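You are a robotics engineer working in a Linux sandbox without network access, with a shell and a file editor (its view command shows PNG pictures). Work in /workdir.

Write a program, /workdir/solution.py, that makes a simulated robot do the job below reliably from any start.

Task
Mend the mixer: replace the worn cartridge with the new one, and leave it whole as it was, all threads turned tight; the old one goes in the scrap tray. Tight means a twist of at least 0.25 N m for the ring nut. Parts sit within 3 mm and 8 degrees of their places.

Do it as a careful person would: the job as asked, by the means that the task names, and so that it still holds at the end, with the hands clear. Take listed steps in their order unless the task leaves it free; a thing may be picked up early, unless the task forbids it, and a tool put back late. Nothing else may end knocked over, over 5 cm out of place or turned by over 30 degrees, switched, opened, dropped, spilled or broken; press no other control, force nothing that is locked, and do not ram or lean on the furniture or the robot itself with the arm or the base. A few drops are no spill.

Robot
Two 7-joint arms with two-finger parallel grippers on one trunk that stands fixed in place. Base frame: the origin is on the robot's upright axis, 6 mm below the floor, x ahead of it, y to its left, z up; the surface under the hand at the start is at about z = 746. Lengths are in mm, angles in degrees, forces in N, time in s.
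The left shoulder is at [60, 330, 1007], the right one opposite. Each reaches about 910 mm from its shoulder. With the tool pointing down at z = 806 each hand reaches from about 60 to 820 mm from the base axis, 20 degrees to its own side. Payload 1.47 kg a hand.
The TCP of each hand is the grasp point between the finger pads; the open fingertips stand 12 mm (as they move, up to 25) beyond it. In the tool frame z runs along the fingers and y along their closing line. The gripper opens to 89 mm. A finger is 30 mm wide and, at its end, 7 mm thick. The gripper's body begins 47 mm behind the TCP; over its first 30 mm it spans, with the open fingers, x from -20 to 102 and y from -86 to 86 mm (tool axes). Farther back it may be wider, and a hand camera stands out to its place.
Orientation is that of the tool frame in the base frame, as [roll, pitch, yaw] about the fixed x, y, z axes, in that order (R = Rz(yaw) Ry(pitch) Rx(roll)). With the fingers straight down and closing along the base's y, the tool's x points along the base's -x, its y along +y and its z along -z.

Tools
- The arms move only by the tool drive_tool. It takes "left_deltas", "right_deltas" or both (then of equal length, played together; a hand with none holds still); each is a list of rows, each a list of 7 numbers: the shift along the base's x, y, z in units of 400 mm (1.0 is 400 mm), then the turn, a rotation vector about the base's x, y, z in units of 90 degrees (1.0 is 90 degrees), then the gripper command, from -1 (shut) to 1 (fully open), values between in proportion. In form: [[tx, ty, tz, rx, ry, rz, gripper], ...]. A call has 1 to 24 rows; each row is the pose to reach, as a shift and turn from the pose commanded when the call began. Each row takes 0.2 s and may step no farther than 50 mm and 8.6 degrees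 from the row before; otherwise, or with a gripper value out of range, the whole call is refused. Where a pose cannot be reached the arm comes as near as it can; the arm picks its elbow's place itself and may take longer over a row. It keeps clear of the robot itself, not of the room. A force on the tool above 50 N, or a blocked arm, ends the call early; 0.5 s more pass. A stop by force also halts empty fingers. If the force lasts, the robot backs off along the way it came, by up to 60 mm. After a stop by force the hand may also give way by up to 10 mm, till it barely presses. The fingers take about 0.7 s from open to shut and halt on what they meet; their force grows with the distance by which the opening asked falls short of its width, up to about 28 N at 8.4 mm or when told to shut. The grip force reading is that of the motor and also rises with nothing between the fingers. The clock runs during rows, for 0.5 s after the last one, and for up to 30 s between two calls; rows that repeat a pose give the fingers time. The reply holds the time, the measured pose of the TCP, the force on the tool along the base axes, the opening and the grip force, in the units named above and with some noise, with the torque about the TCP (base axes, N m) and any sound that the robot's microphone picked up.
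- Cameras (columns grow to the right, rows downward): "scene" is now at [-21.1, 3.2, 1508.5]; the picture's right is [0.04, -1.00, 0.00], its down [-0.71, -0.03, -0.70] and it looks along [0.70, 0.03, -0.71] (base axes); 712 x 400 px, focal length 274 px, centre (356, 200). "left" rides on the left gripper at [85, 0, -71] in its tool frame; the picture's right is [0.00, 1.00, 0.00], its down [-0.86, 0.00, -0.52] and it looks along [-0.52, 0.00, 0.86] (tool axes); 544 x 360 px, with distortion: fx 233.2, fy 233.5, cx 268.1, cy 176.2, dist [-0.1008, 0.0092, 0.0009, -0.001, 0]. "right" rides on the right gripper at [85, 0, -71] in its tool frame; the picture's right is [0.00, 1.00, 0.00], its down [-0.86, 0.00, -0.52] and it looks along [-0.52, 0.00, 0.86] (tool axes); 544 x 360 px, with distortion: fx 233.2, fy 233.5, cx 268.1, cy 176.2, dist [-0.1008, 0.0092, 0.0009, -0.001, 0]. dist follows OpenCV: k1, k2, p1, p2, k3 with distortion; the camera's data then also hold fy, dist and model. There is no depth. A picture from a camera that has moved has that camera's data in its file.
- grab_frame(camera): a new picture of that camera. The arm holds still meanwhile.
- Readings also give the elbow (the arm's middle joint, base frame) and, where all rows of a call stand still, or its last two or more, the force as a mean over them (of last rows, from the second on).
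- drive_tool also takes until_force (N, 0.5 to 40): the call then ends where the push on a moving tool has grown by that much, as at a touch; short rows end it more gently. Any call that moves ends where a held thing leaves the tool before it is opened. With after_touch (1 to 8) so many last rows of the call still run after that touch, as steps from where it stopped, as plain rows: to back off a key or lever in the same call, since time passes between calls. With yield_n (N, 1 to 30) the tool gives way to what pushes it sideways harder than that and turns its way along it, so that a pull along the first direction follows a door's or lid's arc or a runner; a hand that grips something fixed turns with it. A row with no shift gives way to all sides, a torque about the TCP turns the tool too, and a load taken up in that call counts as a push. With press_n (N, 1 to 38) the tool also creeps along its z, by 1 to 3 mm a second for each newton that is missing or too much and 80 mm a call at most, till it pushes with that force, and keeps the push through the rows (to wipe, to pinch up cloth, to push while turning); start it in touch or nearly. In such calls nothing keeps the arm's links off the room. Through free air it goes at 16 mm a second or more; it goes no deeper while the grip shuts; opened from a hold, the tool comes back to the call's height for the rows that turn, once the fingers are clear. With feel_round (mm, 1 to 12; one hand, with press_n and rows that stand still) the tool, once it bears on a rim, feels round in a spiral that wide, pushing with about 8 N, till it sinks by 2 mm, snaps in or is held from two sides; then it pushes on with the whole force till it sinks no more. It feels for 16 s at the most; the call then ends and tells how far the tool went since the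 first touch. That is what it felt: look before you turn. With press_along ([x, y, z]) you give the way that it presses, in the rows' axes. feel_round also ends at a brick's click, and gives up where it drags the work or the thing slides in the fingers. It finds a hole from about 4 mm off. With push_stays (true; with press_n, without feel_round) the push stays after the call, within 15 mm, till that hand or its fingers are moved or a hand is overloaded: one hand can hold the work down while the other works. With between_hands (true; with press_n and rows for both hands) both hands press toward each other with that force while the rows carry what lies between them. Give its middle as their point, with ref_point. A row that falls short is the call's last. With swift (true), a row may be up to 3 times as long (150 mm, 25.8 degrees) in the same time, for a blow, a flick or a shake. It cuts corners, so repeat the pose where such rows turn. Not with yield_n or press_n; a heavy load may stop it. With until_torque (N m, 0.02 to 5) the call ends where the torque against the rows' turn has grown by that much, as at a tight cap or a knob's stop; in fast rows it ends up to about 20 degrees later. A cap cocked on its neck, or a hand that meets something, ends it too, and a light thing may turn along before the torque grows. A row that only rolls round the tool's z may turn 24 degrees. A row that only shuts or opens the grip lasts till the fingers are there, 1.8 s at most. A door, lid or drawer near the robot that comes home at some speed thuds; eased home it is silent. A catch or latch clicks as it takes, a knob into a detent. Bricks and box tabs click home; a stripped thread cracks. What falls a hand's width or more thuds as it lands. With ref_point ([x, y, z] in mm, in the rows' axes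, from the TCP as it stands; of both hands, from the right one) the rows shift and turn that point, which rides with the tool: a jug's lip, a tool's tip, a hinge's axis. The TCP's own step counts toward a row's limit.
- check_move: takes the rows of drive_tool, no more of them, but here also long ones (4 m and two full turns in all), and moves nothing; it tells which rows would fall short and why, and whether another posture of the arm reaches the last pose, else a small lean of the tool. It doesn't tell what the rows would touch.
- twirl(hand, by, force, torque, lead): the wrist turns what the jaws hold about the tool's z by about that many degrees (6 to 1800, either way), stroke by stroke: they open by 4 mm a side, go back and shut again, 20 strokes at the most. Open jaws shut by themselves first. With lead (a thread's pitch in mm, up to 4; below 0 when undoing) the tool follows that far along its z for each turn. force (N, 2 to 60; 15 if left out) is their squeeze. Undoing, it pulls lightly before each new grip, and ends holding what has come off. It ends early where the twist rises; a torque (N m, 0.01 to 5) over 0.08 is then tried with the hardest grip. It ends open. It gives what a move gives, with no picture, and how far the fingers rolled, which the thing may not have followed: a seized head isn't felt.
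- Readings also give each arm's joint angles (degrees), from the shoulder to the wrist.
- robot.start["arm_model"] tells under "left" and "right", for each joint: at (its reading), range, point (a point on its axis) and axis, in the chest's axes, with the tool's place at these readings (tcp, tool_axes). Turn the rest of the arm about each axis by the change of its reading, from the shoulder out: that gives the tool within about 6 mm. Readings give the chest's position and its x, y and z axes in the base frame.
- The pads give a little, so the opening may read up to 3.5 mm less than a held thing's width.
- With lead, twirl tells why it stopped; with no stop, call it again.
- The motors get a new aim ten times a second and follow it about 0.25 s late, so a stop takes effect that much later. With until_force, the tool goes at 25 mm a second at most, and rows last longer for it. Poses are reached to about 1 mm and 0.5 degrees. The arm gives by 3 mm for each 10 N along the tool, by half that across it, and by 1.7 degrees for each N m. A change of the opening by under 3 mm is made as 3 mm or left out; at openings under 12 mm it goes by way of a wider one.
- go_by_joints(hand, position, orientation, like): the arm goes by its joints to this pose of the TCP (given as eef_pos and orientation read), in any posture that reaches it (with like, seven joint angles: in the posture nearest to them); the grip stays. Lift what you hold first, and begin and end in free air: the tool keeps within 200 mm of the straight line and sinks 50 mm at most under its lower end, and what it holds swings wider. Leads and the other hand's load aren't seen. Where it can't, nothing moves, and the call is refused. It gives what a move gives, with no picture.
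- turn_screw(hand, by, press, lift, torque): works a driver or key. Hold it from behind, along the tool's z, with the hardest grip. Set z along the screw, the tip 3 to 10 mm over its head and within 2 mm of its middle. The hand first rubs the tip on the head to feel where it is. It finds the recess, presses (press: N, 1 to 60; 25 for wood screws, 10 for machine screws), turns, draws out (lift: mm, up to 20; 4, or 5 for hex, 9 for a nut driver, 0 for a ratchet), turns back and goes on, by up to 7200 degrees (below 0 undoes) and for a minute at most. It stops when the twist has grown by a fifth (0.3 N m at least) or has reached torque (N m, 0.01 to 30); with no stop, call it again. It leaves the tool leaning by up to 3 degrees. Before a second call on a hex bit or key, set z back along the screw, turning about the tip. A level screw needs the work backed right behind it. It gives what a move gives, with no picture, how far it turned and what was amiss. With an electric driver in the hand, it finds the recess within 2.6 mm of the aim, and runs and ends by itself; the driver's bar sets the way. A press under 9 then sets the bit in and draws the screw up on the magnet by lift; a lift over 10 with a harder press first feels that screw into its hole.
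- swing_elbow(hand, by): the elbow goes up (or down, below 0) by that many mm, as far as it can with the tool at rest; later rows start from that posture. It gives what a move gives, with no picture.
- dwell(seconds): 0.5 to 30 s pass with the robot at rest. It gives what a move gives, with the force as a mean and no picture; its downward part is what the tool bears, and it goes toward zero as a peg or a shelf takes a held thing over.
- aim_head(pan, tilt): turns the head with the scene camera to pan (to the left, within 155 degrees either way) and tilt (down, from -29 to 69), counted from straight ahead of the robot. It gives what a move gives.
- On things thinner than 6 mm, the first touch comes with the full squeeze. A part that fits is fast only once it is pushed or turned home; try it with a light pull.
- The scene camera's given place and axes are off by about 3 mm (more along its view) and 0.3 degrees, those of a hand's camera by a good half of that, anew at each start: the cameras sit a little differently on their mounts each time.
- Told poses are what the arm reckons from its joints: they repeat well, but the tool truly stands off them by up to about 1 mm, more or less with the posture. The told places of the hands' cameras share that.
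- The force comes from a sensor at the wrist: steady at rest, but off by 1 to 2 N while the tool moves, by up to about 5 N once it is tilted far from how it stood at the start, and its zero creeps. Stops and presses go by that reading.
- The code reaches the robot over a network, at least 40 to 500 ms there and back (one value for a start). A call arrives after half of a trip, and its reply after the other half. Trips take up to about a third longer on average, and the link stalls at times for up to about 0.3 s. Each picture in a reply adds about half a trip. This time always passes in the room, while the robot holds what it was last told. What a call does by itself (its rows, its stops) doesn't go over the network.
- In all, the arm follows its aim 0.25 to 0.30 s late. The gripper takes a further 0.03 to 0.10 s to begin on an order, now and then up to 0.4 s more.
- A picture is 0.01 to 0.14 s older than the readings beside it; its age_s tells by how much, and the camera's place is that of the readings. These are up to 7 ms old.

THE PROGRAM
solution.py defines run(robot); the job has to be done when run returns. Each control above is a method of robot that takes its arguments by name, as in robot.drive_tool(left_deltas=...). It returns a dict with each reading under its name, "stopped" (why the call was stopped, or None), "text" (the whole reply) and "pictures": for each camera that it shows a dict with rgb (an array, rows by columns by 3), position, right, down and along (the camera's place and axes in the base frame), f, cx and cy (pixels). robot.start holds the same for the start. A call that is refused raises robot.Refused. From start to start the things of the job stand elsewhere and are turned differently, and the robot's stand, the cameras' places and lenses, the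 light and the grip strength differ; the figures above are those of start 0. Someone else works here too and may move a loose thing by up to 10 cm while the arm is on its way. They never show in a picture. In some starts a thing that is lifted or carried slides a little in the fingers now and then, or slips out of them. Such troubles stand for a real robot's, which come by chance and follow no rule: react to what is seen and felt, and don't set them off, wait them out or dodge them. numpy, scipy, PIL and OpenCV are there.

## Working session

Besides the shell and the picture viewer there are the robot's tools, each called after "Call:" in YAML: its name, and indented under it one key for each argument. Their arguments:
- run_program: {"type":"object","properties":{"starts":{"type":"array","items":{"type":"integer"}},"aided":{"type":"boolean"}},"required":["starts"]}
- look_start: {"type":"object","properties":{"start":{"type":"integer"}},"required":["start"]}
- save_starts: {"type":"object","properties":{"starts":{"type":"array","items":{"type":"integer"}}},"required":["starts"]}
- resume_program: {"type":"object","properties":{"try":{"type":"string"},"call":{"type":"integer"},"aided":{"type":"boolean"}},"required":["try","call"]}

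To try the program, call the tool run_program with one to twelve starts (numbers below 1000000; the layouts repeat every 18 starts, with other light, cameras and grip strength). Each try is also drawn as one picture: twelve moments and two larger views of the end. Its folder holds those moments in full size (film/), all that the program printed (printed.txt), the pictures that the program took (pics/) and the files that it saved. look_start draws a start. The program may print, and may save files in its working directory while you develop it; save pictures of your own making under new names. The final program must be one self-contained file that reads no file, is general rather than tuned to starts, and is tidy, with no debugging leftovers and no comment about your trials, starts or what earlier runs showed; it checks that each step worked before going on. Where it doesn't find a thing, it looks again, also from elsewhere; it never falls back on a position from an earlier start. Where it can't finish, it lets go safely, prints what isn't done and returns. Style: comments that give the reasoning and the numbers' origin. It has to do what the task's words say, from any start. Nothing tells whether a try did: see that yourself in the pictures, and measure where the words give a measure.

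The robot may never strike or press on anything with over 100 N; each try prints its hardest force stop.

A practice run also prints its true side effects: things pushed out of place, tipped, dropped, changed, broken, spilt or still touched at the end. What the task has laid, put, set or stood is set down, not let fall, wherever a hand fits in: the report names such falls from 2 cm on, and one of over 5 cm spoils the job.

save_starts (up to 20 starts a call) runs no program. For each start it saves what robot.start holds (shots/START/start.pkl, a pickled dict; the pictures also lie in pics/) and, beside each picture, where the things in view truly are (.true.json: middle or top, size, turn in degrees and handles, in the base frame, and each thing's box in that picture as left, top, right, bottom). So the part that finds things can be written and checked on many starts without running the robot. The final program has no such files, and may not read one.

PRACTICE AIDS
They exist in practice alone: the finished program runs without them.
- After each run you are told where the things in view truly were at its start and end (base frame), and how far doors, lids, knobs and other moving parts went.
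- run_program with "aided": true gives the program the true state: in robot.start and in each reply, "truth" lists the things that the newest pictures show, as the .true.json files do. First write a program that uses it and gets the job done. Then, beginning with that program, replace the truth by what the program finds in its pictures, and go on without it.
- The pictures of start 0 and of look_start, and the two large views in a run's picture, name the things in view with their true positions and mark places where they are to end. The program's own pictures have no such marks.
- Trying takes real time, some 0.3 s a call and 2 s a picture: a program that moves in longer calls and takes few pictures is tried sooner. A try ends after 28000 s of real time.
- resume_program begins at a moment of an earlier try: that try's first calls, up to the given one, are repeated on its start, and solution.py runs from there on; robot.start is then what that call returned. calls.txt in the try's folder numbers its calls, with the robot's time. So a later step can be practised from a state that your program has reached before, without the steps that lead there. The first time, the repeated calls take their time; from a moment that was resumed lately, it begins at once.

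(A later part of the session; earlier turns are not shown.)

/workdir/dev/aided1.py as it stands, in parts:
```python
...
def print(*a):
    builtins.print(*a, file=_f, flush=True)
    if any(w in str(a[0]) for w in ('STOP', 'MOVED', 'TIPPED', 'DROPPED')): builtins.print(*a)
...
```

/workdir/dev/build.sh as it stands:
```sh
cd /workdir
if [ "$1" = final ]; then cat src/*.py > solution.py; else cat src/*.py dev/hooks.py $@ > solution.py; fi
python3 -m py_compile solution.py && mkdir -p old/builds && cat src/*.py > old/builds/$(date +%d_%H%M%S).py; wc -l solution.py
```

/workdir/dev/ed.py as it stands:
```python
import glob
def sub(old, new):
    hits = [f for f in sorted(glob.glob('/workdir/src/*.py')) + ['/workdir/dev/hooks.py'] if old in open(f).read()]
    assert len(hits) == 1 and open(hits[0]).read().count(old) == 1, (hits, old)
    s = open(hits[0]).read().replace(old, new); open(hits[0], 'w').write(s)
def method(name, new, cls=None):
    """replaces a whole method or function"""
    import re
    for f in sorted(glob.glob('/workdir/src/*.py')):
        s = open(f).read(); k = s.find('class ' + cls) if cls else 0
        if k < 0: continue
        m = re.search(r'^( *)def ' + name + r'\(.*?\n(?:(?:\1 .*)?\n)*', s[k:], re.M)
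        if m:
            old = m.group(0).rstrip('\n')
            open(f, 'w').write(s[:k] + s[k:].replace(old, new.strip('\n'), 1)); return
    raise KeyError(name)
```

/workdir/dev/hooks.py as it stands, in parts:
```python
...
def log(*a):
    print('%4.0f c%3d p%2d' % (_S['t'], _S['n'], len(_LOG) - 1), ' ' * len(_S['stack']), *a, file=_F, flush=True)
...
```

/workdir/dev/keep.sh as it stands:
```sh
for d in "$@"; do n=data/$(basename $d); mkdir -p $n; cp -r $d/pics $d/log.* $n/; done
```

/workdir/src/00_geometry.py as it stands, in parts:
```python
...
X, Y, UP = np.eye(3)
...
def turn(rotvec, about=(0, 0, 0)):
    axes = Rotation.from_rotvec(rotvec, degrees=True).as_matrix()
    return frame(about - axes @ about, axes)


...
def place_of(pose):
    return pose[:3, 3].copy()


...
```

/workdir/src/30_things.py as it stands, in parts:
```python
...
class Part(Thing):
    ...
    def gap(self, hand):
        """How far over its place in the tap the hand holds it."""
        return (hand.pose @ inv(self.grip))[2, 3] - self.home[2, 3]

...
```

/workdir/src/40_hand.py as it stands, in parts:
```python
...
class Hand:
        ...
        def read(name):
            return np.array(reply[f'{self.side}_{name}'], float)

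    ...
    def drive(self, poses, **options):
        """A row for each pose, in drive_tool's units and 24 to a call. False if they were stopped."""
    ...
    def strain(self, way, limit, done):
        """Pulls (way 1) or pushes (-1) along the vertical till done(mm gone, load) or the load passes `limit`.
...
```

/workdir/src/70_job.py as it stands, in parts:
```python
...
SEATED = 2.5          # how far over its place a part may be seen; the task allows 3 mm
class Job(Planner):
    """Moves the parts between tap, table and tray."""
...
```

Call:
resume_program:
  try: "084_start437"
  call: 110
  aided: true

```text
start 437: the program ran to its end; ended at 394 s after 1 calls; force stops 0; side effects: mx nut on the floor; picture: runs/085_start437/film.png
truly, at the start (base frame, mm): new cartridge middle [551.0, -18.0, 771.0], turned 152.0 degrees; dome cover middle [676.0, 149.0, 834.0], turned -89.0 degrees; tap lever middle [646.0, 149.0, 867.0], turned -89.0 degrees; scrap top [689.0, -28.0, 739.0], turned 24.0 degrees
truly, at the end (base frame, mm): new cartridge middle [551.0, -18.0, 771.0], turned 152.0 degrees; hot stop ring middle [595.0, 372.0, 739.0], turned -89.0 degrees; ring nut middle [645.0, -924.0, 18.0], turned 99.0 degrees; dome cover middle [508.0, 291.0, 753.0], turned -89.0 degrees; tap lever middle [643.0, 293.0, 750.0], turned -69.0 degrees; worn cartridge middle [675.0, 149.0, 832.0], turned -89.0 degrees; scrap top [689.0, -28.0, 739.0], turned 24.0 degrees; scrap tray middle [689.0, -28.0, 748.0], turned 24.0 degrees; leaflet middle [915.0, 219.0, 866.0], turned -81.0 degrees
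t: 394.3
left_eef_pos: [574.0, 76.2, 949.0]
left_orientation: [-180.0, -31.1, -26.1]
left_wrist_force: [-0.3, -0.5, 0.8]
left_wrist_torque: [0.09, 0.03, 0.05]
left_grip_width: 0.0
left_gripper_force: 20.4
left joints allow a turn about the tool's z of: [180.0, -180.0]
heard: thud None
```

Call:
resume_program:
  try: "084_start437"
  call: 109
  aided: true

```text
start 437: the program ran to its end; ended at 389 s after 1 calls; force stops 0; side effects: mx nut is still touched; picture: runs/086_start437/film.png
truly, at the start (base frame, mm): new cartridge middle [551.0, -18.0, 771.0], turned 152.0 degrees; dome cover middle [676.0, 149.0, 834.0], turned -89.0 degrees; tap lever middle [646.0, 149.0, 867.0], turned -89.0 degrees; scrap top [689.0, -28.0, 739.0], turned 24.0 degrees
truly, at the end (base frame, mm): new cartridge middle [551.0, -18.0, 771.0], turned 152.0 degrees; hot stop ring middle [595.0, 372.0, 739.0], turned -89.0 degrees; ring nut middle [227.0, 109.0, 759.0], turned 164.0 degrees; dome cover middle [508.0, 291.0, 753.0], turned -89.0 degrees; tap lever middle [643.0, 293.0, 750.0], turned -69.0 degrees; worn cartridge middle [675.0, 149.0, 832.0], turned -89.0 degrees; scrap top [689.0, -28.0, 739.0], turned 24.0 degrees; scrap tray middle [689.0, -28.0, 748.0], turned 24.0 degrees; leaflet middle [915.0, 219.0, 866.0], turned -81.0 degrees
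t: 388.8
left_eef_pos: [646.6, 125.2, 921.6]
left_orientation: [-179.8, 0.8, 128.2]
left_wrist_force: [-0.3, -0.5, 0.2]
left_wrist_torque: [0.05, -0.05, 0.0]
left_grip_width: 0.0
left_gripper_force: 20.2
left joints allow a turn about the tool's z of: [340.0, -40.0]
heard: thud
stopped in row 5 (left hand): the held thing left the tool; the commanded pose is now the measured one stopped in row 5 (left hand): the held thing left the tool; the commanded pose is now the measured one
```

```bash
cd /workdir && sh dev/build.sh
```

```text
1859 solution.py
```

Call:
run_program:
  starts: [438,439,440,441,442,443,444,445,446,447,448,449]
  aided: true

```text
start 438: the program ran to its end; ended at 791 s after 341 calls; force stops 0; side effects: none; picture: runs/087_start438/film.png
truly, at the start (base frame, mm): new cartridge middle [765.0, 81.0, 765.0], turned 43.0 degrees; dome cover middle [690.0, 224.0, 828.0], turned -91.0 degrees; tap lever middle [661.0, 225.0, 860.0], turned -91.0 degrees; scrap top [531.0, 154.0, 734.0], turned 50.0 degrees; scrap tray middle [531.0, 154.0, 743.0], turned 50.0 degrees
truly, at the end (base frame, mm): dome cover middle [690.0, 224.0, 828.0], turned -91.0 degrees; tap lever middle [661.0, 225.0, 860.0], turned -91.0 degrees; worn cartridge middle [530.0, 155.0, 769.0], turned -97.0 degrees; scrap top [531.0, 154.0, 734.0], turned 50.0 degrees

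start 439: the program ran to its end; ended at 788 s after 342 calls; force stops 0; side effects: none; picture: runs/087_start439/film.png
truly, at the start (base frame, mm): new cartridge middle [541.0, 259.0, 769.0], turned 147.0 degrees; dome cover middle [669.0, 238.0, 831.0], turned -87.0 degrees; tap lever middle [639.0, 237.0, 864.0], turned -87.0 degrees; scrap top [510.0, 54.0, 737.0], turned -13.0 degrees; scrap tray middle [510.0, 54.0, 747.0], turned -13.0 degrees
truly, at the end (base frame, mm): dome cover middle [669.0, 238.0, 831.0], turned -87.0 degrees; tap lever middle [639.0, 237.0, 864.0], turned -88.0 degrees; worn cartridge middle [511.0, 54.0, 773.0], turned -115.0 degrees; scrap top [510.0, 54.0, 737.0], turned -13.0 degrees

start 440: the program ran to its end; ended at 771 s after 339 calls; force stops 0; side effects: none; picture: runs/087_start440/film.png
truly, at the start (base frame, mm): new cartridge middle [714.0, -126.0, 770.0], turned 112.0 degrees; dome cover middle [669.0, 180.0, 831.0], turned -87.0 degrees; tap lever middle [641.0, 178.0, 862.0], turned -87.0 degrees; scrap top [685.0, 32.0, 740.0], turned -103.0 degrees
truly, at the end (base frame, mm): dome cover middle [669.0, 180.0, 831.0], turned -85.0 degrees; tap lever middle [641.0, 178.0, 862.0], turned -87.0 degrees; worn cartridge middle [687.0, 34.0, 774.0], turned 7.0 degrees; scrap top [685.0, 32.0, 740.0], turned -103.0 degrees

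start 441: the program ran to its end; ended at 819 s after 346 calls; force stops 0; side effects: none; picture: runs/087_start441/film.png
truly, at the start (base frame, mm): new cartridge middle [527.0, -64.0, 775.0], turned -45.0 degrees; dome cover middle [724.0, 163.0, 840.0], turned -92.0 degrees; tap lever middle [693.0, 164.0, 873.0], turned -92.0 degrees; scrap top [692.0, -88.0, 742.0], turned -79.0 degrees
truly, at the end (base frame, mm): dome cover middle [724.0, 163.0, 840.0], turned 42.0 degrees; tap lever middle [693.0, 164.0, 873.0], turned -92.0 degrees; worn cartridge middle [693.0, -87.0, 779.0], turned -108.0 degrees; scrap top [692.0, -88.0, 742.0], turned -79.0 degrees

start 442: the program ran to its end; ended at 808 s after 320 calls; force stops 0; side effects: none; picture: runs/087_start442/film.png
truly, at the start (base frame, mm): new cartridge middle [722.0, 24.0, 776.0], turned -36.0 degrees; dome cover middle [719.0, 161.0, 840.0], turned -96.0 degrees; tap lever middle [689.0, 164.0, 874.0], turned -96.0 degrees; scrap top [582.0, -149.0, 743.0], turned -124.0 degrees; scrap tray middle [582.0, -149.0, 753.0], turned -124.0 degrees
truly, at the end (base frame, mm): dome cover middle [719.0, 161.0, 840.0], turned -96.0 degrees; tap lever middle [689.0, 164.0, 874.0], turned -96.0 degrees; worn cartridge middle [581.0, -146.0, 780.0], turned -119.0 degrees; scrap top [582.0, -149.0, 743.0], turned -124.0 degrees

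start 443: the program ran to its end; ended at 793 s after 336 calls; force stops 0; side effects: none; picture: runs/087_start443/film.png
truly, at the start (base frame, mm): new cartridge middle [576.0, 206.0, 768.0], turned 123.0 degrees; dome cover middle [703.0, 304.0, 834.0], turned -84.0 degrees; tap lever middle [673.0, 300.0, 867.0], turned -84.0 degrees; scrap top [546.0, 56.0, 735.0], turned -102.0 degrees; scrap tray middle [546.0, 56.0, 745.0], turned -102.0 degrees
truly, at the end (base frame, mm): dome cover middle [703.0, 304.0, 834.0], turned -84.0 degrees; tap lever middle [673.0, 300.0, 867.0], turned -84.0 degrees; worn cartridge middle [547.0, 56.0, 772.0], turned -102.0 degrees; scrap top [546.0, 56.0, 735.0], turned -102.0 degrees

start 444: the program ran to its end; ended at 987 s after 475 calls; force stops 0; side effects: none; picture: runs/087_start444/film.png
truly, at the start (base frame, mm): new cartridge middle [745.0, -64.0, 779.0], turned 55.0 degrees; dome cover middle [678.0, 74.0, 844.0], turned -90.0 degrees; tap lever middle [648.0, 74.0, 877.0], turned -90.0 degrees; scrap top [666.0, -233.0, 747.0], turned -169.0 degrees
truly, at the end (base frame, mm): dome cover middle [678.0, 74.0, 844.0], turned -91.0 degrees; tap lever middle [648.0, 74.0, 877.0], turned -89.0 degrees; worn cartridge middle [666.0, -232.0, 783.0], turned -109.0 degrees; scrap top [666.0, -233.0, 747.0], turned -169.0 degrees

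start 445: the program ran to its end; ended at 804 s after 353 calls; force stops 1, the hardest at 50 N; side effects: none; picture: runs/087_start445/film.png
truly, at the start (base frame, mm): new cartridge middle [793.0, 91.0, 777.0], turned 104.0 degrees; dome cover middle [706.0, 196.0, 841.0], turned -86.0 degrees; tap lever middle [676.0, 194.0, 875.0], turned -86.0 degrees; scrap top [624.0, 30.0, 745.0], turned 108.0 degrees; scrap tray middle [624.0, 30.0, 754.0], turned 108.0 degrees
truly, at the end (base frame, mm): dome cover middle [706.0, 196.0, 841.0], turned -99.0 degrees; tap lever middle [676.0, 194.0, 875.0], turned -86.0 degrees; worn cartridge middle [623.0, 32.0, 781.0], turned -103.0 degrees; scrap top [624.0, 30.0, 745.0], turned 108.0 degrees

start 446: the program ran to its end; ended at 871 s after 334 calls; force stops 0; side effects: none; picture: runs/087_start446/film.png
truly, at the start (base frame, mm): new cartridge middle [652.0, -27.0, 766.0], turned 163.0 degrees; dome cover middle [719.0, 103.0, 826.0], turned -83.0 degrees; tap lever middle [691.0, 100.0, 857.0], turned -83.0 degrees; scrap top [889.0, -163.0, 735.0], turned -110.0 degrees
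truly, at the end (base frame, mm): dome cover middle [719.0, 103.0, 826.0], turned -83.0 degrees; tap lever middle [691.0, 100.0, 857.0], turned -83.0 degrees; worn cartridge middle [889.0, -162.0, 769.0], turned -35.0 degrees; scrap top [889.0, -163.0, 735.0], turned -110.0 degrees

start 447: the program ran to its end; ended at 758 s after 323 calls; force stops 0; side effects: none; picture: runs/087_start447/film.png
truly, at the start (base frame, mm): new cartridge middle [540.0, 200.0, 777.0], turned -164.0 degrees; dome cover middle [686.0, 278.0, 840.0], turned -84.0 degrees; tap lever middle [657.0, 275.0, 873.0], turned -84.0 degrees; scrap top [602.0, -56.0, 745.0], turned -59.0 degrees; scrap tray middle [602.0, -56.0, 755.0], turned -59.0 degrees
truly, at the end (base frame, mm): dome cover middle [686.0, 278.0, 840.0], turned -83.0 degrees; tap lever middle [657.0, 276.0, 873.0], turned -86.0 degrees; worn cartridge middle [601.0, -56.0, 781.0], turned -118.0 degrees; scrap top [602.0, -56.0, 745.0], turned -59.0 degrees

start 448: the program ran to its end; ended at 663 s after 316 calls; force stops 0; side effects: none; picture: runs/087_start448/film.png
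truly, at the start (base frame, mm): new cartridge middle [719.0, 37.0, 768.0], turned -21.0 degrees; dome cover middle [699.0, 164.0, 829.0], turned -93.0 degrees; tap lever middle [671.0, 166.0, 860.0], turned -93.0 degrees; scrap top [571.0, -50.0, 738.0], turned 136.0 degrees; scrap tray middle [571.0, -50.0, 747.0], turned 136.0 degrees
truly, at the end (base frame, mm): dome cover middle [699.0, 164.0, 829.0], turned -93.0 degrees; tap lever middle [671.0, 166.0, 860.0], turned -94.0 degrees; worn cartridge middle [572.0, -50.0, 772.0], turned -120.0 degrees; scrap top [571.0, -50.0, 738.0], turned 136.0 degrees

start 449: the program ran to its end; ended at 838 s after 355 calls; force stops 0; side effects: none; picture: runs/087_start449/film.png
truly, at the start (base frame, mm): new cartridge middle [648.0, -88.0, 786.0], turned 77.0 degrees; dome cover middle [686.0, 119.0, 852.0], turned -88.0 degrees; tap lever middle [655.0, 118.0, 886.0], turned -88.0 degrees; scrap top [788.0, -75.0, 752.0], turned -97.0 degrees
truly, at the end (base frame, mm): dome cover middle [686.0, 119.0, 852.0], turned -88.0 degrees; tap lever middle [655.0, 118.0, 886.0], turned -88.0 degrees; worn cartridge middle [791.0, -73.0, 790.0], turned 173.0 degrees; scrap top [788.0, -75.0, 752.0], turned -97.0 degrees
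```

```bash
cd /workdir; N=40 python3 dev/brief.py 087 | grep -v "strain +1 False" | cut -c1-130 | head -70; grep -B3 -A3 "force" runs/087_start445/log.txt | grep -v "^--" | cut -c1-200 | head -12
```

```text
== 087_start438  791 c341 p43  END cpu 124
== 087_start439  788 c342 p48  END cpu 195
c286 p39 check lever False ERR [ 71 -55 0]
c296 p43 find lever m0.70 [601 440 733] h178 t0 ERR [ 1 -1 -1 ] yaw 0 tt 0 
== 087_start440  771 c339 p44  END cpu 120
c137 p17 set_down worn False 
== 087_start441  819 c346 p45  END cpu 165
c 69 p14 find dome m0.67 [597 65 764] h47 t90 ERR [-1 0 0] yaw 179 tt 90 
== 087_start442  808 c320 p39  END cpu 150
== 087_start443  793 c336 p45  END cpu 146
c183 p23 check ring nut False ERR [-29 58 1]
c195 p28 find ring nut m0.83 [442 8 732 ] h-173 t0 ERR [0 0 1] yaw 2 tt 0 
== 087_start444  987 c475 p54  END cpu 134
c189 p28 find new m0.63 [679 -54 761] h67 t90 ERR [ 1 0 1] yaw 90 tt 90 
c196 p30 check new True m0.41 [679 -54 761] h67 t90 ERR [1 0 1] yaw 90 tt 90 
c213 p32 hand_over sees [ 1 -1 0] m0.71
c220 p32 hand_over new 
c224 p33 regard new m0.77 d[0 0 1] rot[0 1 6] ERR [0 2 -1] yaw -6 tt 0 
c239 p33 strain -1 False n12 gone 19 peak 16 side 4 gap 10 
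c243 p33 push_in new False 
c275 p34 strain -1 False n12 gone 20 peak 16 side 4 gap 10 
c277 p34 push_in new False 
c306 p35 strain -1 False n12 gone 19 peak 16 side 4 gap 10 
c311 p36 rise 1.75 score 65 next 34
== 087_start445  804 c353 p51  END cpu 199
c 62 p11 set_down dome False 
c125 p19 find ring nut m0.90 [ 486 -130 741] h-176 t0 ERR [1 0 1] yaw -172 tt 0 
c300 p42 check lever False ERR [14 56 1]
c310 p46 find lever m0.62 [655 296 740] h-170 t0 ERR [ 2 0 0] yaw 0 tt 0 
c343 p49 said: heard: snap |  the force on the tool passed its limit at 50 N 
== 087_start446  871 c334 p43  END cpu 143
== 087_start447  758 c323 p39  END cpu 103
== 087_start448  663 c316 p39  END cpu 152
== 087_start449  838 c355 p47  END cpu 117
 777 c332 p49     sink True gap 1.3 
 777 c332 p49    slide_on lever True 
 784 c337 p49      sink True 
 790 c343 p49         said: heard: snap | stopped in row 2 (left hand): the force on the tool passed its limit at 50 N (the readings are from after the stop); the commanded pose is now the measured 
 790 c343 p49      strain -1 True n7 gone 1.0 peak 16.1 side 6.2 
 790 c344 p49     press_home lever True 
 792 c346 p50         rise 0.25 score 116 next 66
```

```bash
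cd /workdir && awk '{c=$2; sub("c","",c); if (c+0>=220 && c+0<=312) print}' runs/087_start444/log.txt | sed 's/  */ /g' | cut -c1-230; grep -h "push_in" data/*/log.txt | awk '{print $NF}' | sort | uniq -c; for f in $(grep -l "push_in.*False" data/0[4-9]*/log.txt); do echo $f; grep -B6 "push_in.*False" $f | grep "regard\|strain" | sed 's/  */ /g' | cut -c1-160; done
```

```text
 526 c220 p32 hand_over new cartridge None 
 526 c220 p32 rearrange new cartridge None (13s cpu)
 526 c220 p32 advance new cartridge False (13s cpu)
 526 c220 p32 plan new cartridge left cost 7 side 80 lean -0 -> [678.6 73.8 805.4] h-180.0 t0.0 
 537 c224 p33 regard new cartridge m0.77 d[-0.4 -0.2 1.2] rot[0. 1.4 5.7] ERR [-0.2 1.7 -1.4] yaw -6.3 truetilt 0 
 543 c227 p33 sink True gap 29.5 
 555 c239 p33 strain -1 False n12 gone 19.3 peak 16.1 side 3.6 gap 10.1 
 577 c243 p33 push_in new cartridge False 
 589 c255 p33 strain +1 True n12 gone 28.7 peak 12.1 side 2.6 gap 29.4 
 591 c257 p34 regard new cartridge m0.81 d[-1. 0.2 -0. ] rot[-0.3 0. -8.3] ERR [-0.9 1.3 -1.2] yaw -3.9 truetilt 2 
 600 c263 p34 sink True gap 29.6 
 612 c275 p34 strain -1 False n12 gone 19.5 peak 16.2 side 3.5 gap 10.1 
 623 c277 p34 push_in new cartridge False 
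 635 c289 p34 strain +1 True n12 gone 28.2 peak 4.3 side 4.5 gap 29.1 
 636 c291 p35 regard new cartridge m0.81 d[-0.1 -0. 0. ] rot[-0.1 0. -2.6] ERR [ 0.6 1.8 -2.1] yaw -1.4 truetilt 2 
 643 c294 p35 sink True gap 29.2 
 655 c306 p35 strain -1 False n12 gone 19.4 peak 16.3 side 3.5 gap 9.8 
 666 c308 p35 push_in new cartridge True 
 666 c308 p35 slide_on new cartridge True (4s cpu)
 668 c311 p36 rise 1.75 score 65 next 34
 668 c311 p36 seated new cartridge True 
 668 c311 p36 fasten new cartridge True 
 668 c311 p36 advance new cartridge True (4s cpu)
 668 c311 p36 bring new cartridge None (30s cpu)
 668 c311 p36 plan ring nut left cost 2 side 170 lean 0 -> [678.6 73.8 832.2] h-180.0 t0.0 
      2 False
    163 True
data/087_start444/log.txt
 537 c224 p33 regard new cartridge m0.77 d[-0.4 -0.2 1.2] rot[0. 1.4 5.7] ERR [-0.2 1.7 -1.4] yaw -6.3 truetilt 0 
 555 c239 p33 strain -1 False n12 gone 19.3 peak 16.1 side 3.6 gap 10.1 
 589 c255 p33 strain +1 True n12 gone 28.7 peak 12.1 side 2.6 gap 29.4 
 591 c257 p34 regard new cartridge m0.81 d[-1. 0.2 -0. ] rot[-0.3 0. -8.3] ERR [-0.9 1.3 -1.2] yaw -3.9 truetilt 2 
 612 c275 p34 strain -1 False n12 gone 19.5 peak 16.2 side 3.5 gap 10.1 
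```

```bash
cd /workdir && python3 - <<'EOF'
import glob,re,collections
C=collections.Counter()
for f in sorted(glob.glob('data/0[4-9]*/log.txt')):
    L=open(f).read().split('\n')
    for i,l in enumerate(L):
        if 'push_in' in l:
            s=[x for x in L[i-6:i] if 'strain -1' in x]; r=[x for x in L[i-12:i] if 'regard' in x]; ri=[x for x in L[i:i+5] if 'rise' in x]
            if not s: continue
            g=float(s[-1].split('gap')[1].split()[0]); C[round(g)]+=1
            if g>2: print(f[5:17], re.sub(r'\s+',' ',s[-1]), '|', r[-1].split('ERR')[-1] if r else '', '|', re.sub(r'\s+',' ',l)[:12], ri[0].split('rise')[1][:6] if ri else '')
print(sorted(C.items()))
EOF
awk '$1>=236 && $1<=245 || $1>=274 && $1<=279 || $1>=305 && $1<=309' runs/087_start444/log.joints | cut -c1-100
```

```text
074_start396  486 c193 p29 strain -1 False n12 gone 19.2 peak 16.1 side 3.3 gap 9.7  |  [ 1.3  1.8 -2.2] yaw -1.6 truetilt 0  |  497 c195 p2  3.50 
082_start424  530 c196 p25 strain -1 False n13 gone 20.0 peak 17.3 side 1.9 gap 8.8  |  [ 1.6 -2.5 -2.6] yaw 3.4 truetilt 2  |  536 c197 p2  0.25 
087_start444  555 c239 p33 strain -1 False n12 gone 19.3 peak 16.1 side 3.6 gap 10.1  |  [-0.2  1.7 -1.4] yaw -6.3 truetilt 0  |  577 c243 p3 
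087_start444  612 c275 p34 strain -1 False n12 gone 19.5 peak 16.2 side 3.5 gap 10.1  |  [-0.9  1.3 -1.2] yaw -3.9 truetilt 2  |  623 c277 p3 
087_start444  655 c306 p35 strain -1 False n12 gone 19.4 peak 16.3 side 3.5 gap 9.8  |  [ 0.6  1.8 -2.1] yaw -1.4 truetilt 2  |  666 c308 p3  1.75 
[(-2, 8), (-1, 46), (0, 69), (1, 5), (9, 1), (10, 4)]
236 left 678.0 72.0 882.0 2 | 21.0 47.0 4.0 62.0 -5.0 72.0 -69.0 | 2.0 72.0 -71.0 38.0
237 left 679.0 72.0 881.0 2 | 21.0 47.0 4.0 62.0 -5.0 72.0 -69.0 | 2.0 72.0 -71.0 39.0
238 left 679.0 72.0 881.0 2 | 21.0 47.0 4.0 63.0 -5.0 71.0 -69.0 | 2.0 71.0 -71.0 39.0
239 left 679.0 72.0 881.0 2 | 21.0 47.0 4.0 63.0 -5.0 72.0 -69.0 | 2.0 72.0 -71.0 38.0
240 left 679.0 72.0 881.0 2 | 21.0 47.0 3.0 62.0 -4.0 72.0 -63.0 | 2.0 72.0 -64.0 37.0
241 left 679.0 72.0 881.0 2 | 20.0 47.0 6.0 63.0 -6.0 71.0 -75.0 | 2.0 71.0 -77.0 40.0
242 left 680.0 72.0 881.0 2 | 22.0 47.0 2.0 62.0 -3.0 72.0 -53.0 | 2.0 72.0 -54.0 37.0
243 left 678.0 71.0 877.0 2 | 19.0 46.0 8.0 65.0 -8.0 70.0 -84.0 | 2.0 69.0 -86.0 43.0
244 left 678.0 72.0 876.0 2 | 19.0 46.0 8.0 65.0 -8.0 69.0 -84.0 | 2.0 69.0 -87.0 44.0
245 left 678.0 72.0 876.0 2 | 19.0 46.0 8.0 65.0 -8.0 69.0 -84.0 | 2.0 69.0 -87.0 44.0
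274 left 678.0 71.0 881.0 2 | 19.0 46.0 7.0 64.0 -7.0 70.0 -76.0 | 2.0 70.0 -78.0 42.0
275 left 678.0 71.0 881.0 2 | 19.0 46.0 7.0 64.0 -8.0 71.0 -76.0 | 2.0 71.0 -78.0 40.0
276 left 679.0 71.0 881.0 2 | 20.0 47.0 6.0 63.0 -7.0 71.0 -69.0 | 2.0 71.0 -72.0 39.0
277 left 679.0 72.0 876.0 2 | 18.0 46.0 8.0 65.0 -9.0 70.0 -82.0 | 2.0 69.0 -85.0 43.0
278 left 678.0 72.0 876.0 2 | 18.0 46.0 8.0 65.0 -9.0 69.0 -82.0 | 2.0 69.0 -85.0 44.0
279 left 678.0 72.0 876.0 2 | 18.0 46.0 8.0 66.0 -9.0 69.0 -82.0 | 2.0 69.0 -85.0 44.0
305 left 678.0 71.0 881.0 2 | 18.0 46.0 8.0 64.0 -8.0 70.0 -78.0 | 2.0 70.0 -81.0 42.0
306 left 678.0 71.0 881.0 2 | 18.0 46.0 8.0 64.0 -8.0 71.0 -78.0 | 2.0 71.0 -81.0 41.0
307 left 679.0 72.0 881.0 2 | 19.0 47.0 7.0 63.0 -7.0 71.0 -72.0 | 2.0 71.0 -75.0 39.0
308 left 678.0 72.0 872.0 2 | 18.0 47.0 10.0 65.0 -10.0 69.0 -84.0 | 2.0 69.0 -87.0 44.0
309 left 678.0 72.0 872.0 2 | 17.0 46.0 10.0 65.0 -10.0 69.0 -84.0 | 2.0 69.0 -87.0 44.0
```

```bash
cd /workdir/dev && python3 - <<'EOF'
from ed import *
method('push_in','''
    def push_in(self, cartridge, hand):
        """Pushes against the seal's drag, with less than the 22 N at which the pads slide (two of them, 28 N, friction
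        0.4). If the lug stands on the collar, 10 mm short of home, it is twisted to and fro till it finds its slot."""
        for twist in (0, 7, -14, 24, -34):
            if twist:
                poses = [turn(angle * UP, place_of(cartridge.home)) @ hand.pose for angle in np.linspace(0, twist, 24)]
                hand.drive(poses, press_n=9, press_along=[0, 0, -1])
            hand.strain(-1, 15, lambda gone, load: False)
            if cartridge.gap(hand) < SEATED:
                return True
        return False
''')
EOF
cd ..; awk 'length>120' src/*.py
cat > dev/misaim.py <<'EOF'

import random, os
random.seed(os.urandom(8))
_bring = Job.bring
def _b(self, part, goal):
    if part.name == 'new cartridge':
        e = random.choice([-1, 1]) * random.uniform(5, 14); log('MISAIM', round(e, 1))
        part.home = part.home @ turn(e * UP)
    return _bring(self, part, goal)
Job.bring = _b
EOF
sh dev/build.sh dev/misaim.py
```

```text
1870 solution.py
```

Call:
run_program:
  starts: [450,451,452,453,454,455]
  aided: true

```text
start 450: the program ran to its end; ended at 850 s after 373 calls; force stops 0; side effects: none; picture: runs/088_start450/film.png
truly, at the start (base frame, mm): new cartridge middle [689.0, -25.0, 781.0], turned 138.0 degrees; dome cover middle [703.0, 111.0, 842.0], turned -91.0 degrees; tap lever middle [673.0, 112.0, 874.0], turned -91.0 degrees; scrap top [674.0, -177.0, 749.0], turned -114.0 degrees
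truly, at the end (base frame, mm): dome cover middle [703.0, 111.0, 842.0], turned -141.0 degrees; tap lever middle [673.0, 111.0, 874.0], turned -90.0 degrees; worn cartridge middle [672.0, -179.0, 784.0], turned -99.0 degrees; scrap top [674.0, -177.0, 749.0], turned -114.0 degrees

start 451: the program ran to its end; ended at 741 s after 310 calls; force stops 0; side effects: none; picture: runs/088_start451/film.png
truly, at the start (base frame, mm): new cartridge middle [722.0, -26.0, 779.0], turned 88.0 degrees; dome cover middle [680.0, 137.0, 844.0], turned -88.0 degrees; tap lever middle [649.0, 136.0, 878.0], turned -88.0 degrees; scrap top [611.0, -83.0, 746.0], turned -5.0 degrees; scrap tray middle [611.0, -83.0, 756.0], turned -5.0 degrees
truly, at the end (base frame, mm): dome cover middle [680.0, 137.0, 844.0], turned -88.0 degrees; tap lever middle [649.0, 136.0, 878.0], turned -87.0 degrees; worn cartridge middle [612.0, -83.0, 783.0], turned -7.0 degrees; scrap top [611.0, -83.0, 746.0], turned -5.0 degrees

start 452: the program ran to its end; ended at 1239 s after 674 calls; force stops 0; side effects: none; picture: runs/088_start452/film.png
truly, at the start (base frame, mm): new cartridge middle [693.0, 118.0, 770.0], turned -87.0 degrees; dome cover middle [690.0, 208.0, 830.0], turned -92.0 degrees; tap lever middle [661.0, 209.0, 862.0], turned -92.0 degrees; scrap top [568.0, 48.0, 740.0], turned -85.0 degrees; scrap tray middle [568.0, 48.0, 749.0], turned -85.0 degrees
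truly, at the end (base frame, mm): dome cover middle [690.0, 208.0, 830.0], turned -93.0 degrees; tap lever middle [661.0, 209.0, 862.0], turned -91.0 degrees; worn cartridge middle [565.0, 50.0, 774.0], turned -116.0 degrees; scrap top [568.0, 48.0, 740.0], turned -85.0 degrees

start 453: the program ran to its end; ended at 764 s after 358 calls; force stops 0; side effects: none; picture: runs/088_start453/film.png
truly, at the start (base frame, mm): new cartridge middle [642.0, -207.0, 768.0], turned -112.0 degrees; dome cover middle [710.0, 128.0, 831.0], turned -88.0 degrees; tap lever middle [680.0, 127.0, 864.0], turned -88.0 degrees; scrap top [805.0, -190.0, 736.0], turned -76.0 degrees
truly, at the end (base frame, mm): dome cover middle [710.0, 128.0, 831.0], turned -88.0 degrees; tap lever middle [680.0, 127.0, 864.0], turned -89.0 degrees; worn cartridge middle [805.0, -189.0, 772.0], turned -150.0 degrees; scrap top [805.0, -190.0, 736.0], turned -76.0 degrees

start 454: the program ran to its end; ended at 806 s after 329 calls; force stops 0; side effects: none; picture: runs/088_start454/film.png
truly, at the start (base frame, mm): new cartridge middle [657.0, -19.0, 770.0], turned -110.0 degrees; dome cover middle [717.0, 88.0, 832.0], turned -92.0 degrees; tap lever middle [688.0, 90.0, 864.0], turned -92.0 degrees; scrap top [584.0, -162.0, 739.0], turned 55.0 degrees; scrap tray middle [584.0, -162.0, 748.0], turned 55.0 degrees
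truly, at the end (base frame, mm): dome cover middle [717.0, 88.0, 832.0], turned -93.0 degrees; tap lever middle [688.0, 89.0, 864.0], turned -92.0 degrees; worn cartridge middle [583.0, -161.0, 774.0], turned -108.0 degrees; scrap top [584.0, -162.0, 739.0], turned 55.0 degrees

start 455: the program ran to its end; ended at 783 s after 332 calls; force stops 0; side effects: none; picture: runs/088_start455/film.png
truly, at the start (base frame, mm): new cartridge middle [551.0, -18.0, 771.0], turned 152.0 degrees; dome cover middle [676.0, 149.0, 834.0], turned -89.0 degrees; tap lever middle [646.0, 148.0, 867.0], turned -89.0 degrees; scrap top [689.0, -28.0, 739.0], turned 24.0 degrees; scrap tray middle [689.0, -28.0, 748.0], turned 24.0 degrees
truly, at the end (base frame, mm): dome cover middle [676.0, 149.0, 834.0], turned -93.0 degrees; tap lever middle [646.0, 148.0, 867.0], turned -89.0 degrees; worn cartridge middle [689.0, -27.0, 775.0], turned -95.0 degrees; scrap top [689.0, -28.0, 739.0], turned 24.0 degrees
```

```bash
cd /workdir; N=0 python3 dev/brief.py 088 >/dev/null; for s in 450 451 452 453 454 455; do echo == $s; sed -n '/MISAIM/,/bring new/p' runs/088_start$s/log.txt | grep "MISAIM\|regard\|strain -1\|push_in\|rise" | sed 's/  */ /g; s/new cartridge//; s/strain -1 False//' | cut -c1-130; done
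```

```text
== 450
 427 c163 p23 MISAIM -13.9
 462 c181 p26 regard  m0.77 d[-0.6 0.1 0. ] rot[0.1 0. 1.1] ERR [-0.3 -1.2 -0.7] yaw -0.8 truetilt 0 
 481 c197 p26  n12 gone 19.5 peak 15.6 side 3.0 gap 10.5 
 489 c201 p26  n3 gone 0.1 peak 15.9 side 3.4 gap 10.3 
 498 c205 p26  n3 gone -0.0 peak 17.1 side 3.9 gap 10.2 
 507 c210 p26  n4 gone 4.5 peak 15.6 side 5.8 gap -1.3 
 507 c210 p26 push_in  True 
 509 c213 p27 rise 0.50 score 60 next 27
== 451
 426 c136 p19 MISAIM -10.4
 452 c153 p22 regard  m0.76 d[ 0.2 -0.1 -0. ] rot[ 0.2 -0. -1. ] ERR [-0.4 -0. 1.3] yaw 1.4 truetilt 1 
 470 c167 p22  n12 gone 18.4 peak 17.6 side 1.4 gap 10.5 
 478 c171 p22  n3 gone -0.0 peak 17.1 side 2.9 gap 10.7 
 486 c175 p22  n3 gone 0.1 peak 17.0 side 3.7 gap 10.6 
 497 c181 p22  n5 gone 3.1 peak 16.3 side 4.3 gap -0.4 
 497 c181 p22 push_in  True 
 499 c184 p23 rise 2.00 score 63 next 41
== 452
 363 c138 p18 MISAIM -13.9
 386 c154 p21 regard  m0.72 d[0. 0.1 0. ] rot[ 0. 0. -0.1] ERR [0.5 0.1 2.8] yaw 1.0 truetilt 0 
 403 c168 p21  n12 gone 19.7 peak 16.9 side 4.8 gap 10.1 
 412 c172 p21  n3 gone -0.0 peak 16.6 side 4.4 gap 9.8 
 420 c176 p21  n3 gone -0.0 peak 16.5 side 4.0 gap 9.7 
 428 c180 p21  n3 gone -0.0 peak 16.2 side 4.1 gap 8.9 
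 437 c184 p21  n3 gone 0.1 peak 16.1 side 4.1 gap 8.7 
 437 c184 p21 push_in  False 
 450 c197 p22 regard  m0.68 d[ 0.4 -0.1 0.5] rot[0.1 1.9 9.2] ERR [1.9 0.1 0.8] yaw -2.8 truetilt 1 
 470 c215 p22  n12 gone 19.2 peak 16.1 side 1.6 gap 8.5 
 479 c219 p22  n3 gone -0.0 peak 17.1 side 4.2 gap 8.1 
 487 c223 p22  n3 gone -0.0 peak 16.8 side 3.6 gap 8.1 
 496 c227 p22  n3 gone -0.0 peak 16.6 side 3.5 gap 7.7 
 504 c231 p22  n3 gone 0.2 peak 16.4 side 2.9 gap 7.4 
 504 c231 p22 push_in  False 
 517 c244 p23 regard  m0.69 d[ 0.8 -0. 1.8] rot[-0.2 4.3 -2.2] ERR [ 3.2 0.3 -2.6] yaw 6.2 truetilt 2 
 537 c261 p23  n11 gone 17.7 peak 15.6 side 2.2 gap 7.0 
 545 c265 p23  n3 gone 0.2 peak 17.1 side 3.3 gap 6.5 
 553 c269 p23  n3 gone 0.2 peak 17.1 side 3.1 gap 6.4 
 562 c273 p23  n3 gone -0.0 peak 18.3 side 4.6 gap 6.4 
 570 c277 p23  n3 gone 0.1 peak 17.9 side 4.1 gap 6.3 
 570 c277 p23 push_in  False 
 587 c291 p24 regard  m0.73 d[-0.4 -0. 0. ] rot[-0. 0. -0.1] ERR [ 3.4 0.9 -2.6] yaw 6.4 truetilt 3 
 617 c313 p28 regard  m0.72 d[ 0.1 0.1 -0. ] rot[-0. 0. 0.] ERR [0.3 0. 2.1] yaw 0.8 truetilt 0 
 638 c331 p28  n12 gone 19.6 peak 16.6 side 2.7 gap 9.7 
 646 c335 p28  n3 gone -0.0 peak 17.8 side 4.8 gap 9.1 
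 655 c339 p28  n3 gone -0.0 peak 17.9 side 4.1 gap 8.8 
 663 c343 p28  n3 gone -0.0 peak 15.8 side 2.2 gap 8.1 
 671 c347 p28  n3 gone 0.1 peak 16.7 side 4.7 gap 7.5 
 671 c347 p28 push_in  False 
 686 c360 p29 regard  m0.73 d[-0.2 -0.1 0. ] rot[-0. 0. 0.9] ERR [ 1.2 0.4 -0. ] yaw 5.4 truetilt 1 
 707 c378 p29  n12 gone 18.7 peak 15.8 side 2.3 gap 8.5 
 715 c382 p29  n3 gone 0.1 peak 16.3 side 2.4 gap 7.6 
 723 c386 p29  n3 gone -0.0 peak 15.7 side 2.6 gap 7.8 
 732 c390 p29  n3 gone -0.0 peak 16.4 side 1.7 gap 7.6 
 740 c394 p29  n3 gone -0.0 peak 16.7 side 3.0 gap 7.6 
 740 c394 p29 push_in  False 
 753 c407 p30 regard  m0.73 d[-0.8 0. 0. ] rot[-0. 0. 4.6] ERR [ 2.1 0.5 -0.8] yaw 8.1 truetilt 1 
 773 c424 p30  n11 gone 18.2 peak 15.5 side 1.7 gap 8.4 
 781 c428 p30  n3 gone 0.2 peak 16.8 side 2.2 gap 7.7 
 789 c432 p30  n3 gone 0.1 peak 16.8 side 1.7 gap 7.6 
 797 c436 p30  n3 gone 0.1 peak 17.1 side 2.5 gap 7.7 
 806 c440 p30  n3 gone 0.1 peak 17.9 side 3.1 gap 7.7 
 806 c440 p30 push_in  False 
 823 c454 p31 regard  m0.74 d[-1.1 -0. 0.9] rot[-0.1 -0.3 11.8] ERR [ 2.6 0.7 -2. ] yaw -2.4 truetilt 2 
 923 c506 p41 regard  m0.69 d[ 0.5 0.1 -0. ] rot[-0. 0. 0.4] ERR [ 0.1 -0.6 2.8] yaw -1.9 truetilt 0 
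 944 c524 p41  n12 gone 19.8 peak 16.2 side 2.5 gap 9.7 
 952 c528 p41  n3 gone -0.0 peak 17.0 side 4.5 gap 9.5 
 961 c532 p41  n3 gone -0.0 peak 17.1 side 4.1 gap 9.1 
 972 c539 p41  n6 gone 6.7 peak 17.6 side 5.5 gap -1.3 
 972 c539 p41 push_in  True 
 974 c542 p42 rise 0.75 score 23 next 10
== 453
 403 c162 p22 MISAIM 10.7
 438 c181 p25 regard  m0.77 d[ 0.1 -0.1 -0. ] rot[ 0.1 -0. 0.3] ERR [0.4 0.4 0.4] yaw 0.2 truetilt 0 
 457 c196 p25  n13 gone 19.7 peak 16.3 side 2.9 gap 10.2 
 465 c200 p25  n3 gone -0.0 peak 16.7 side 4.4 gap 10.2 
 474 c204 p25  n3 gone -0.0 peak 16.0 side 5.7 gap 10.1 
 482 c208 p25  n3 gone -0.0 peak 15.2 side 3.7 gap 9.8 
 493 c215 p25  n6 gone 6.9 peak 16.8 side 6.8 gap -0.9 
 493 c215 p25 push_in  True 
 496 c218 p26 rise 0.25 score 16 next -5
== 454
 421 c142 p18 MISAIM -7.7
 449 c159 p21 regard  m0.75 d[-0. -0.1 0. ] rot[-0. 0. -0.4] ERR [ 0.1 -1. -0.1] yaw 0.0 truetilt 0 
 473 c177 p21  n12 gone 17.9 peak 16.2 side 2.0 gap 9.9 
 482 c181 p21  n3 gone -0.0 peak 16.2 side 4.1 gap 9.6 
 492 c185 p21  n3 gone -0.0 peak 15.8 side 4.6 gap 9.7 
 503 c191 p21  n5 gone 4.0 peak 16.3 side 4.8 gap -0.2 
 503 c191 p21 push_in  True 
 506 c194 p22 rise 1.00 score 34 next 10
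== 455
 397 c138 p18 MISAIM -10.1
 426 c155 p21 regard  m0.78 d[ 0.2 0. -0. ] rot[-0. 0. 0.1] ERR [ 0.1 -0.1 -0.8] yaw 0.9 truetilt 0 
 446 c171 p21  n13 gone 18.9 peak 18.5 side 1.9 gap 9.9 
 454 c175 p21  n3 gone -0.0 peak 15.7 side 3.5 gap 9.6 
 463 c179 p21  n3 gone -0.0 peak 15.6 side 3.2 gap 9.6 
 474 c186 p21  n6 gone 7.6 peak 15.6 side 5.0 gap -0.7 
 474 c186 p21 push_in  True 
 477 c189 p22 rise 1.75 score 42 next 19
```

```bash
cd /workdir/dev && python3 - <<'EOF'
from ed import *
sub('''        for twist in (0, 7, -14, 24, -34):
''','''        for twist in (0, 10, -20, 35, -50):                                # wide, since it turns a little in the pads
''')
EOF
cd ..; awk 'length>120' src/*.py; sh dev/build.sh
```

```text
1860 solution.py
```

Call:
run_program:
  starts: [456,457,458,459,460,461,462,463,464,465,466,467]
  aided: true

```text
start 456: the program ran to its end; ended at 1019 s after 363 calls; force stops 0; side effects: none; picture: runs/089_start456/film.png
truly, at the start (base frame, mm): new cartridge middle [765.0, 81.0, 765.0], turned 43.0 degrees; dome cover middle [690.0, 224.0, 828.0], turned -91.0 degrees; tap lever middle [661.0, 225.0, 860.0], turned -91.0 degrees; scrap top [531.0, 154.0, 734.0], turned 50.0 degrees; scrap tray middle [531.0, 154.0, 743.0], turned 50.0 degrees
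truly, at the end (base frame, mm): dome cover middle [690.0, 224.0, 828.0], turned -92.0 degrees; tap lever middle [661.0, 225.0, 860.0], turned -91.0 degrees; worn cartridge middle [532.0, 154.0, 769.0], turned -94.0 degrees; scrap top [531.0, 154.0, 734.0], turned 50.0 degrees

start 457: the program ran to its end; ended at 857 s after 332 calls; force stops 0; side effects: none; picture: runs/089_start457/film.png
truly, at the start (base frame, mm): new cartridge middle [541.0, 259.0, 769.0], turned 147.0 degrees; dome cover middle [669.0, 238.0, 831.0], turned -87.0 degrees; tap lever middle [639.0, 237.0, 864.0], turned -87.0 degrees; scrap top [510.0, 54.0, 737.0], turned -13.0 degrees; scrap tray middle [510.0, 54.0, 747.0], turned -13.0 degrees
truly, at the end (base frame, mm): dome cover middle [669.0, 238.0, 831.0], turned -89.0 degrees; tap lever middle [639.0, 237.0, 864.0], turned -87.0 degrees; worn cartridge middle [510.0, 53.0, 773.0], turned -117.0 degrees; scrap top [510.0, 54.0, 737.0], turned -13.0 degrees

start 458: the program ran to its end; ended at 871 s after 399 calls; force stops 1, the hardest at 50 N; side effects: none; picture: runs/089_start458/film.png
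truly, at the start (base frame, mm): new cartridge middle [714.0, -126.0, 770.0], turned 112.0 degrees; dome cover middle [669.0, 180.0, 831.0], turned -87.0 degrees; tap lever middle [641.0, 178.0, 862.0], turned -87.0 degrees; scrap top [685.0, 32.0, 740.0], turned -103.0 degrees; scrap tray middle [685.0, 32.0, 750.0], turned -103.0 degrees
truly, at the end (base frame, mm): dome cover middle [669.0, 180.0, 831.0], turned -89.0 degrees; tap lever middle [641.0, 178.0, 862.0], turned -87.0 degrees; worn cartridge middle [686.0, 33.0, 774.0], turned -103.0 degrees; scrap top [685.0, 32.0, 740.0], turned -103.0 degrees

start 459: the program ran to its end; ended at 697 s after 325 calls; force stops 0; side effects: none; picture: runs/089_start459/film.png
truly, at the start (base frame, mm): new cartridge middle [527.0, -64.0, 775.0], turned -45.0 degrees; dome cover middle [723.0, 163.0, 840.0], turned -92.0 degrees; tap lever middle [693.0, 164.0, 873.0], turned -92.0 degrees; scrap top [692.0, -88.0, 742.0], turned -79.0 degrees
truly, at the end (base frame, mm): dome cover middle [723.0, 163.0, 840.0], turned -92.0 degrees; tap lever middle [693.0, 164.0, 873.0], turned -92.0 degrees; worn cartridge middle [694.0, -87.0, 779.0], turned -108.0 degrees; scrap top [692.0, -88.0, 742.0], turned -79.0 degrees

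start 460: the program ran to its end; ended at 848 s after 325 calls; force stops 0; side effects: none; picture: runs/089_start460/film.png
truly, at the start (base frame, mm): new cartridge middle [722.0, 24.0, 776.0], turned -36.0 degrees; dome cover middle [719.0, 161.0, 840.0], turned -96.0 degrees; tap lever middle [689.0, 164.0, 874.0], turned -96.0 degrees; scrap top [582.0, -149.0, 743.0], turned -124.0 degrees; scrap tray middle [582.0, -149.0, 753.0], turned -124.0 degrees
truly, at the end (base frame, mm): dome cover middle [719.0, 161.0, 840.0], turned -96.0 degrees; tap lever middle [689.0, 164.0, 874.0], turned -96.0 degrees; worn cartridge middle [583.0, -150.0, 780.0], turned -118.0 degrees; scrap top [582.0, -149.0, 743.0], turned -124.0 degrees

start 461: the program ran to its end; ended at 758 s after 313 calls; force stops 0; side effects: none; picture: runs/089_start461/film.png
truly, at the start (base frame, mm): new cartridge middle [576.0, 206.0, 768.0], turned 123.0 degrees; dome cover middle [703.0, 304.0, 834.0], turned -84.0 degrees; tap lever middle [673.0, 300.0, 867.0], turned -84.0 degrees; scrap top [546.0, 56.0, 735.0], turned -102.0 degrees; scrap tray middle [546.0, 56.0, 745.0], turned -102.0 degrees
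truly, at the end (base frame, mm): dome cover middle [703.0, 304.0, 834.0], turned -83.0 degrees; tap lever middle [672.0, 301.0, 867.0], turned -84.0 degrees; worn cartridge middle [545.0, 57.0, 772.0], turned -102.0 degrees; scrap top [546.0, 56.0, 735.0], turned -102.0 degrees

start 462: the program ran to its end; ended at 949 s after 398 calls; force stops 0; side effects: none; picture: runs/089_start462/film.png
truly, at the start (base frame, mm): new cartridge middle [745.0, -64.0, 779.0], turned 55.0 degrees; dome cover middle [678.0, 74.0, 844.0], turned -90.0 degrees; tap lever middle [648.0, 74.0, 877.0], turned -90.0 degrees; scrap top [666.0, -233.0, 747.0], turned -169.0 degrees; scrap tray middle [666.0, -233.0, 757.0], turned -169.0 degrees
truly, at the end (base frame, mm): dome cover middle [678.0, 74.0, 844.0], turned -90.0 degrees; tap lever middle [648.0, 74.0, 877.0], turned -90.0 degrees; worn cartridge middle [665.0, -232.0, 783.0], turned -110.0 degrees; scrap top [666.0, -233.0, 747.0], turned -169.0 degrees

start 463: the program ran to its end; ended at 847 s after 344 calls; force stops 0; side effects: none; picture: runs/089_start463/film.png
truly, at the start (base frame, mm): new cartridge middle [793.0, 91.0, 777.0], turned 104.0 degrees; dome cover middle [706.0, 196.0, 841.0], turned -86.0 degrees; tap lever middle [676.0, 194.0, 875.0], turned -86.0 degrees; scrap top [624.0, 30.0, 745.0], turned 108.0 degrees
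truly, at the end (base frame, mm): dome cover middle [706.0, 196.0, 841.0], turned -88.0 degrees; tap lever middle [676.0, 194.0, 875.0], turned -86.0 degrees; worn cartridge middle [624.0, 28.0, 781.0], turned -101.0 degrees; scrap top [624.0, 30.0, 745.0], turned 108.0 degrees

start 464: the program ran to its end; ended at 834 s after 348 calls; force stops 0; side effects: none; picture: runs/089_start464/film.png
truly, at the start (base frame, mm): new cartridge middle [652.0, -27.0, 766.0], turned 163.0 degrees; dome cover middle [719.0, 103.0, 826.0], turned -83.0 degrees; tap lever middle [691.0, 100.0, 857.0], turned -83.0 degrees; scrap top [889.0, -163.0, 735.0], turned -110.0 degrees
truly, at the end (base frame, mm): dome cover middle [719.0, 103.0, 826.0], turned -48.0 degrees; tap lever middle [691.0, 100.0, 857.0], turned -83.0 degrees; worn cartridge middle [890.0, -158.0, 769.0], turned -153.0 degrees; scrap top [889.0, -163.0, 735.0], turned -110.0 degrees

start 465: the program ran to its end; ended at 718 s after 323 calls; force stops 1, the hardest at 50 N; side effects: none; picture: runs/089_start465/film.png
truly, at the start (base frame, mm): new cartridge middle [540.0, 200.0, 777.0], turned -164.0 degrees; dome cover middle [686.0, 278.0, 840.0], turned -84.0 degrees; tap lever middle [657.0, 275.0, 873.0], turned -84.0 degrees; scrap top [602.0, -56.0, 745.0], turned -59.0 degrees; scrap tray middle [602.0, -56.0, 755.0], turned -59.0 degrees
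truly, at the end (base frame, mm): dome cover middle [686.0, 278.0, 840.0], turned -84.0 degrees; tap lever middle [657.0, 275.0, 873.0], turned -84.0 degrees; worn cartridge middle [604.0, -53.0, 781.0], turned -119.0 degrees; scrap top [602.0, -56.0, 745.0], turned -59.0 degrees

start 466: the program ran to its end; ended at 711 s after 320 calls; force stops 0; side effects: none; picture: runs/089_start466/film.png
truly, at the start (base frame, mm): new cartridge middle [719.0, 37.0, 768.0], turned -21.0 degrees; dome cover middle [699.0, 164.0, 829.0], turned -93.0 degrees; tap lever middle [671.0, 166.0, 860.0], turned -93.0 degrees; scrap top [571.0, -50.0, 738.0], turned 136.0 degrees; scrap tray middle [571.0, -50.0, 747.0], turned 136.0 degrees
truly, at the end (base frame, mm): dome cover middle [699.0, 164.0, 829.0], turned -94.0 degrees; tap lever middle [671.0, 166.0, 860.0], turned -94.0 degrees; worn cartridge middle [569.0, -50.0, 772.0], turned -119.0 degrees; scrap top [571.0, -50.0, 738.0], turned 136.0 degrees

start 467: the program ran to its end; ended at 741 s after 343 calls; force stops 0; side effects: none; picture: runs/089_start467/film.png
truly, at the start (base frame, mm): new cartridge middle [648.0, -88.0, 786.0], turned 77.0 degrees; dome cover middle [686.0, 119.0, 852.0], turned -88.0 degrees; tap lever middle [655.0, 118.0, 886.0], turned -88.0 degrees; scrap top [788.0, -75.0, 752.0], turned -97.0 degrees
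truly, at the end (base frame, mm): dome cover middle [686.0, 119.0, 852.0], turned -88.0 degrees; tap lever middle [655.0, 118.0, 886.0], turned -89.0 degrees; worn cartridge middle [788.0, -74.0, 790.0], turned -136.0 degrees; scrap top [788.0, -75.0, 752.0], turned -97.0 degrees
```

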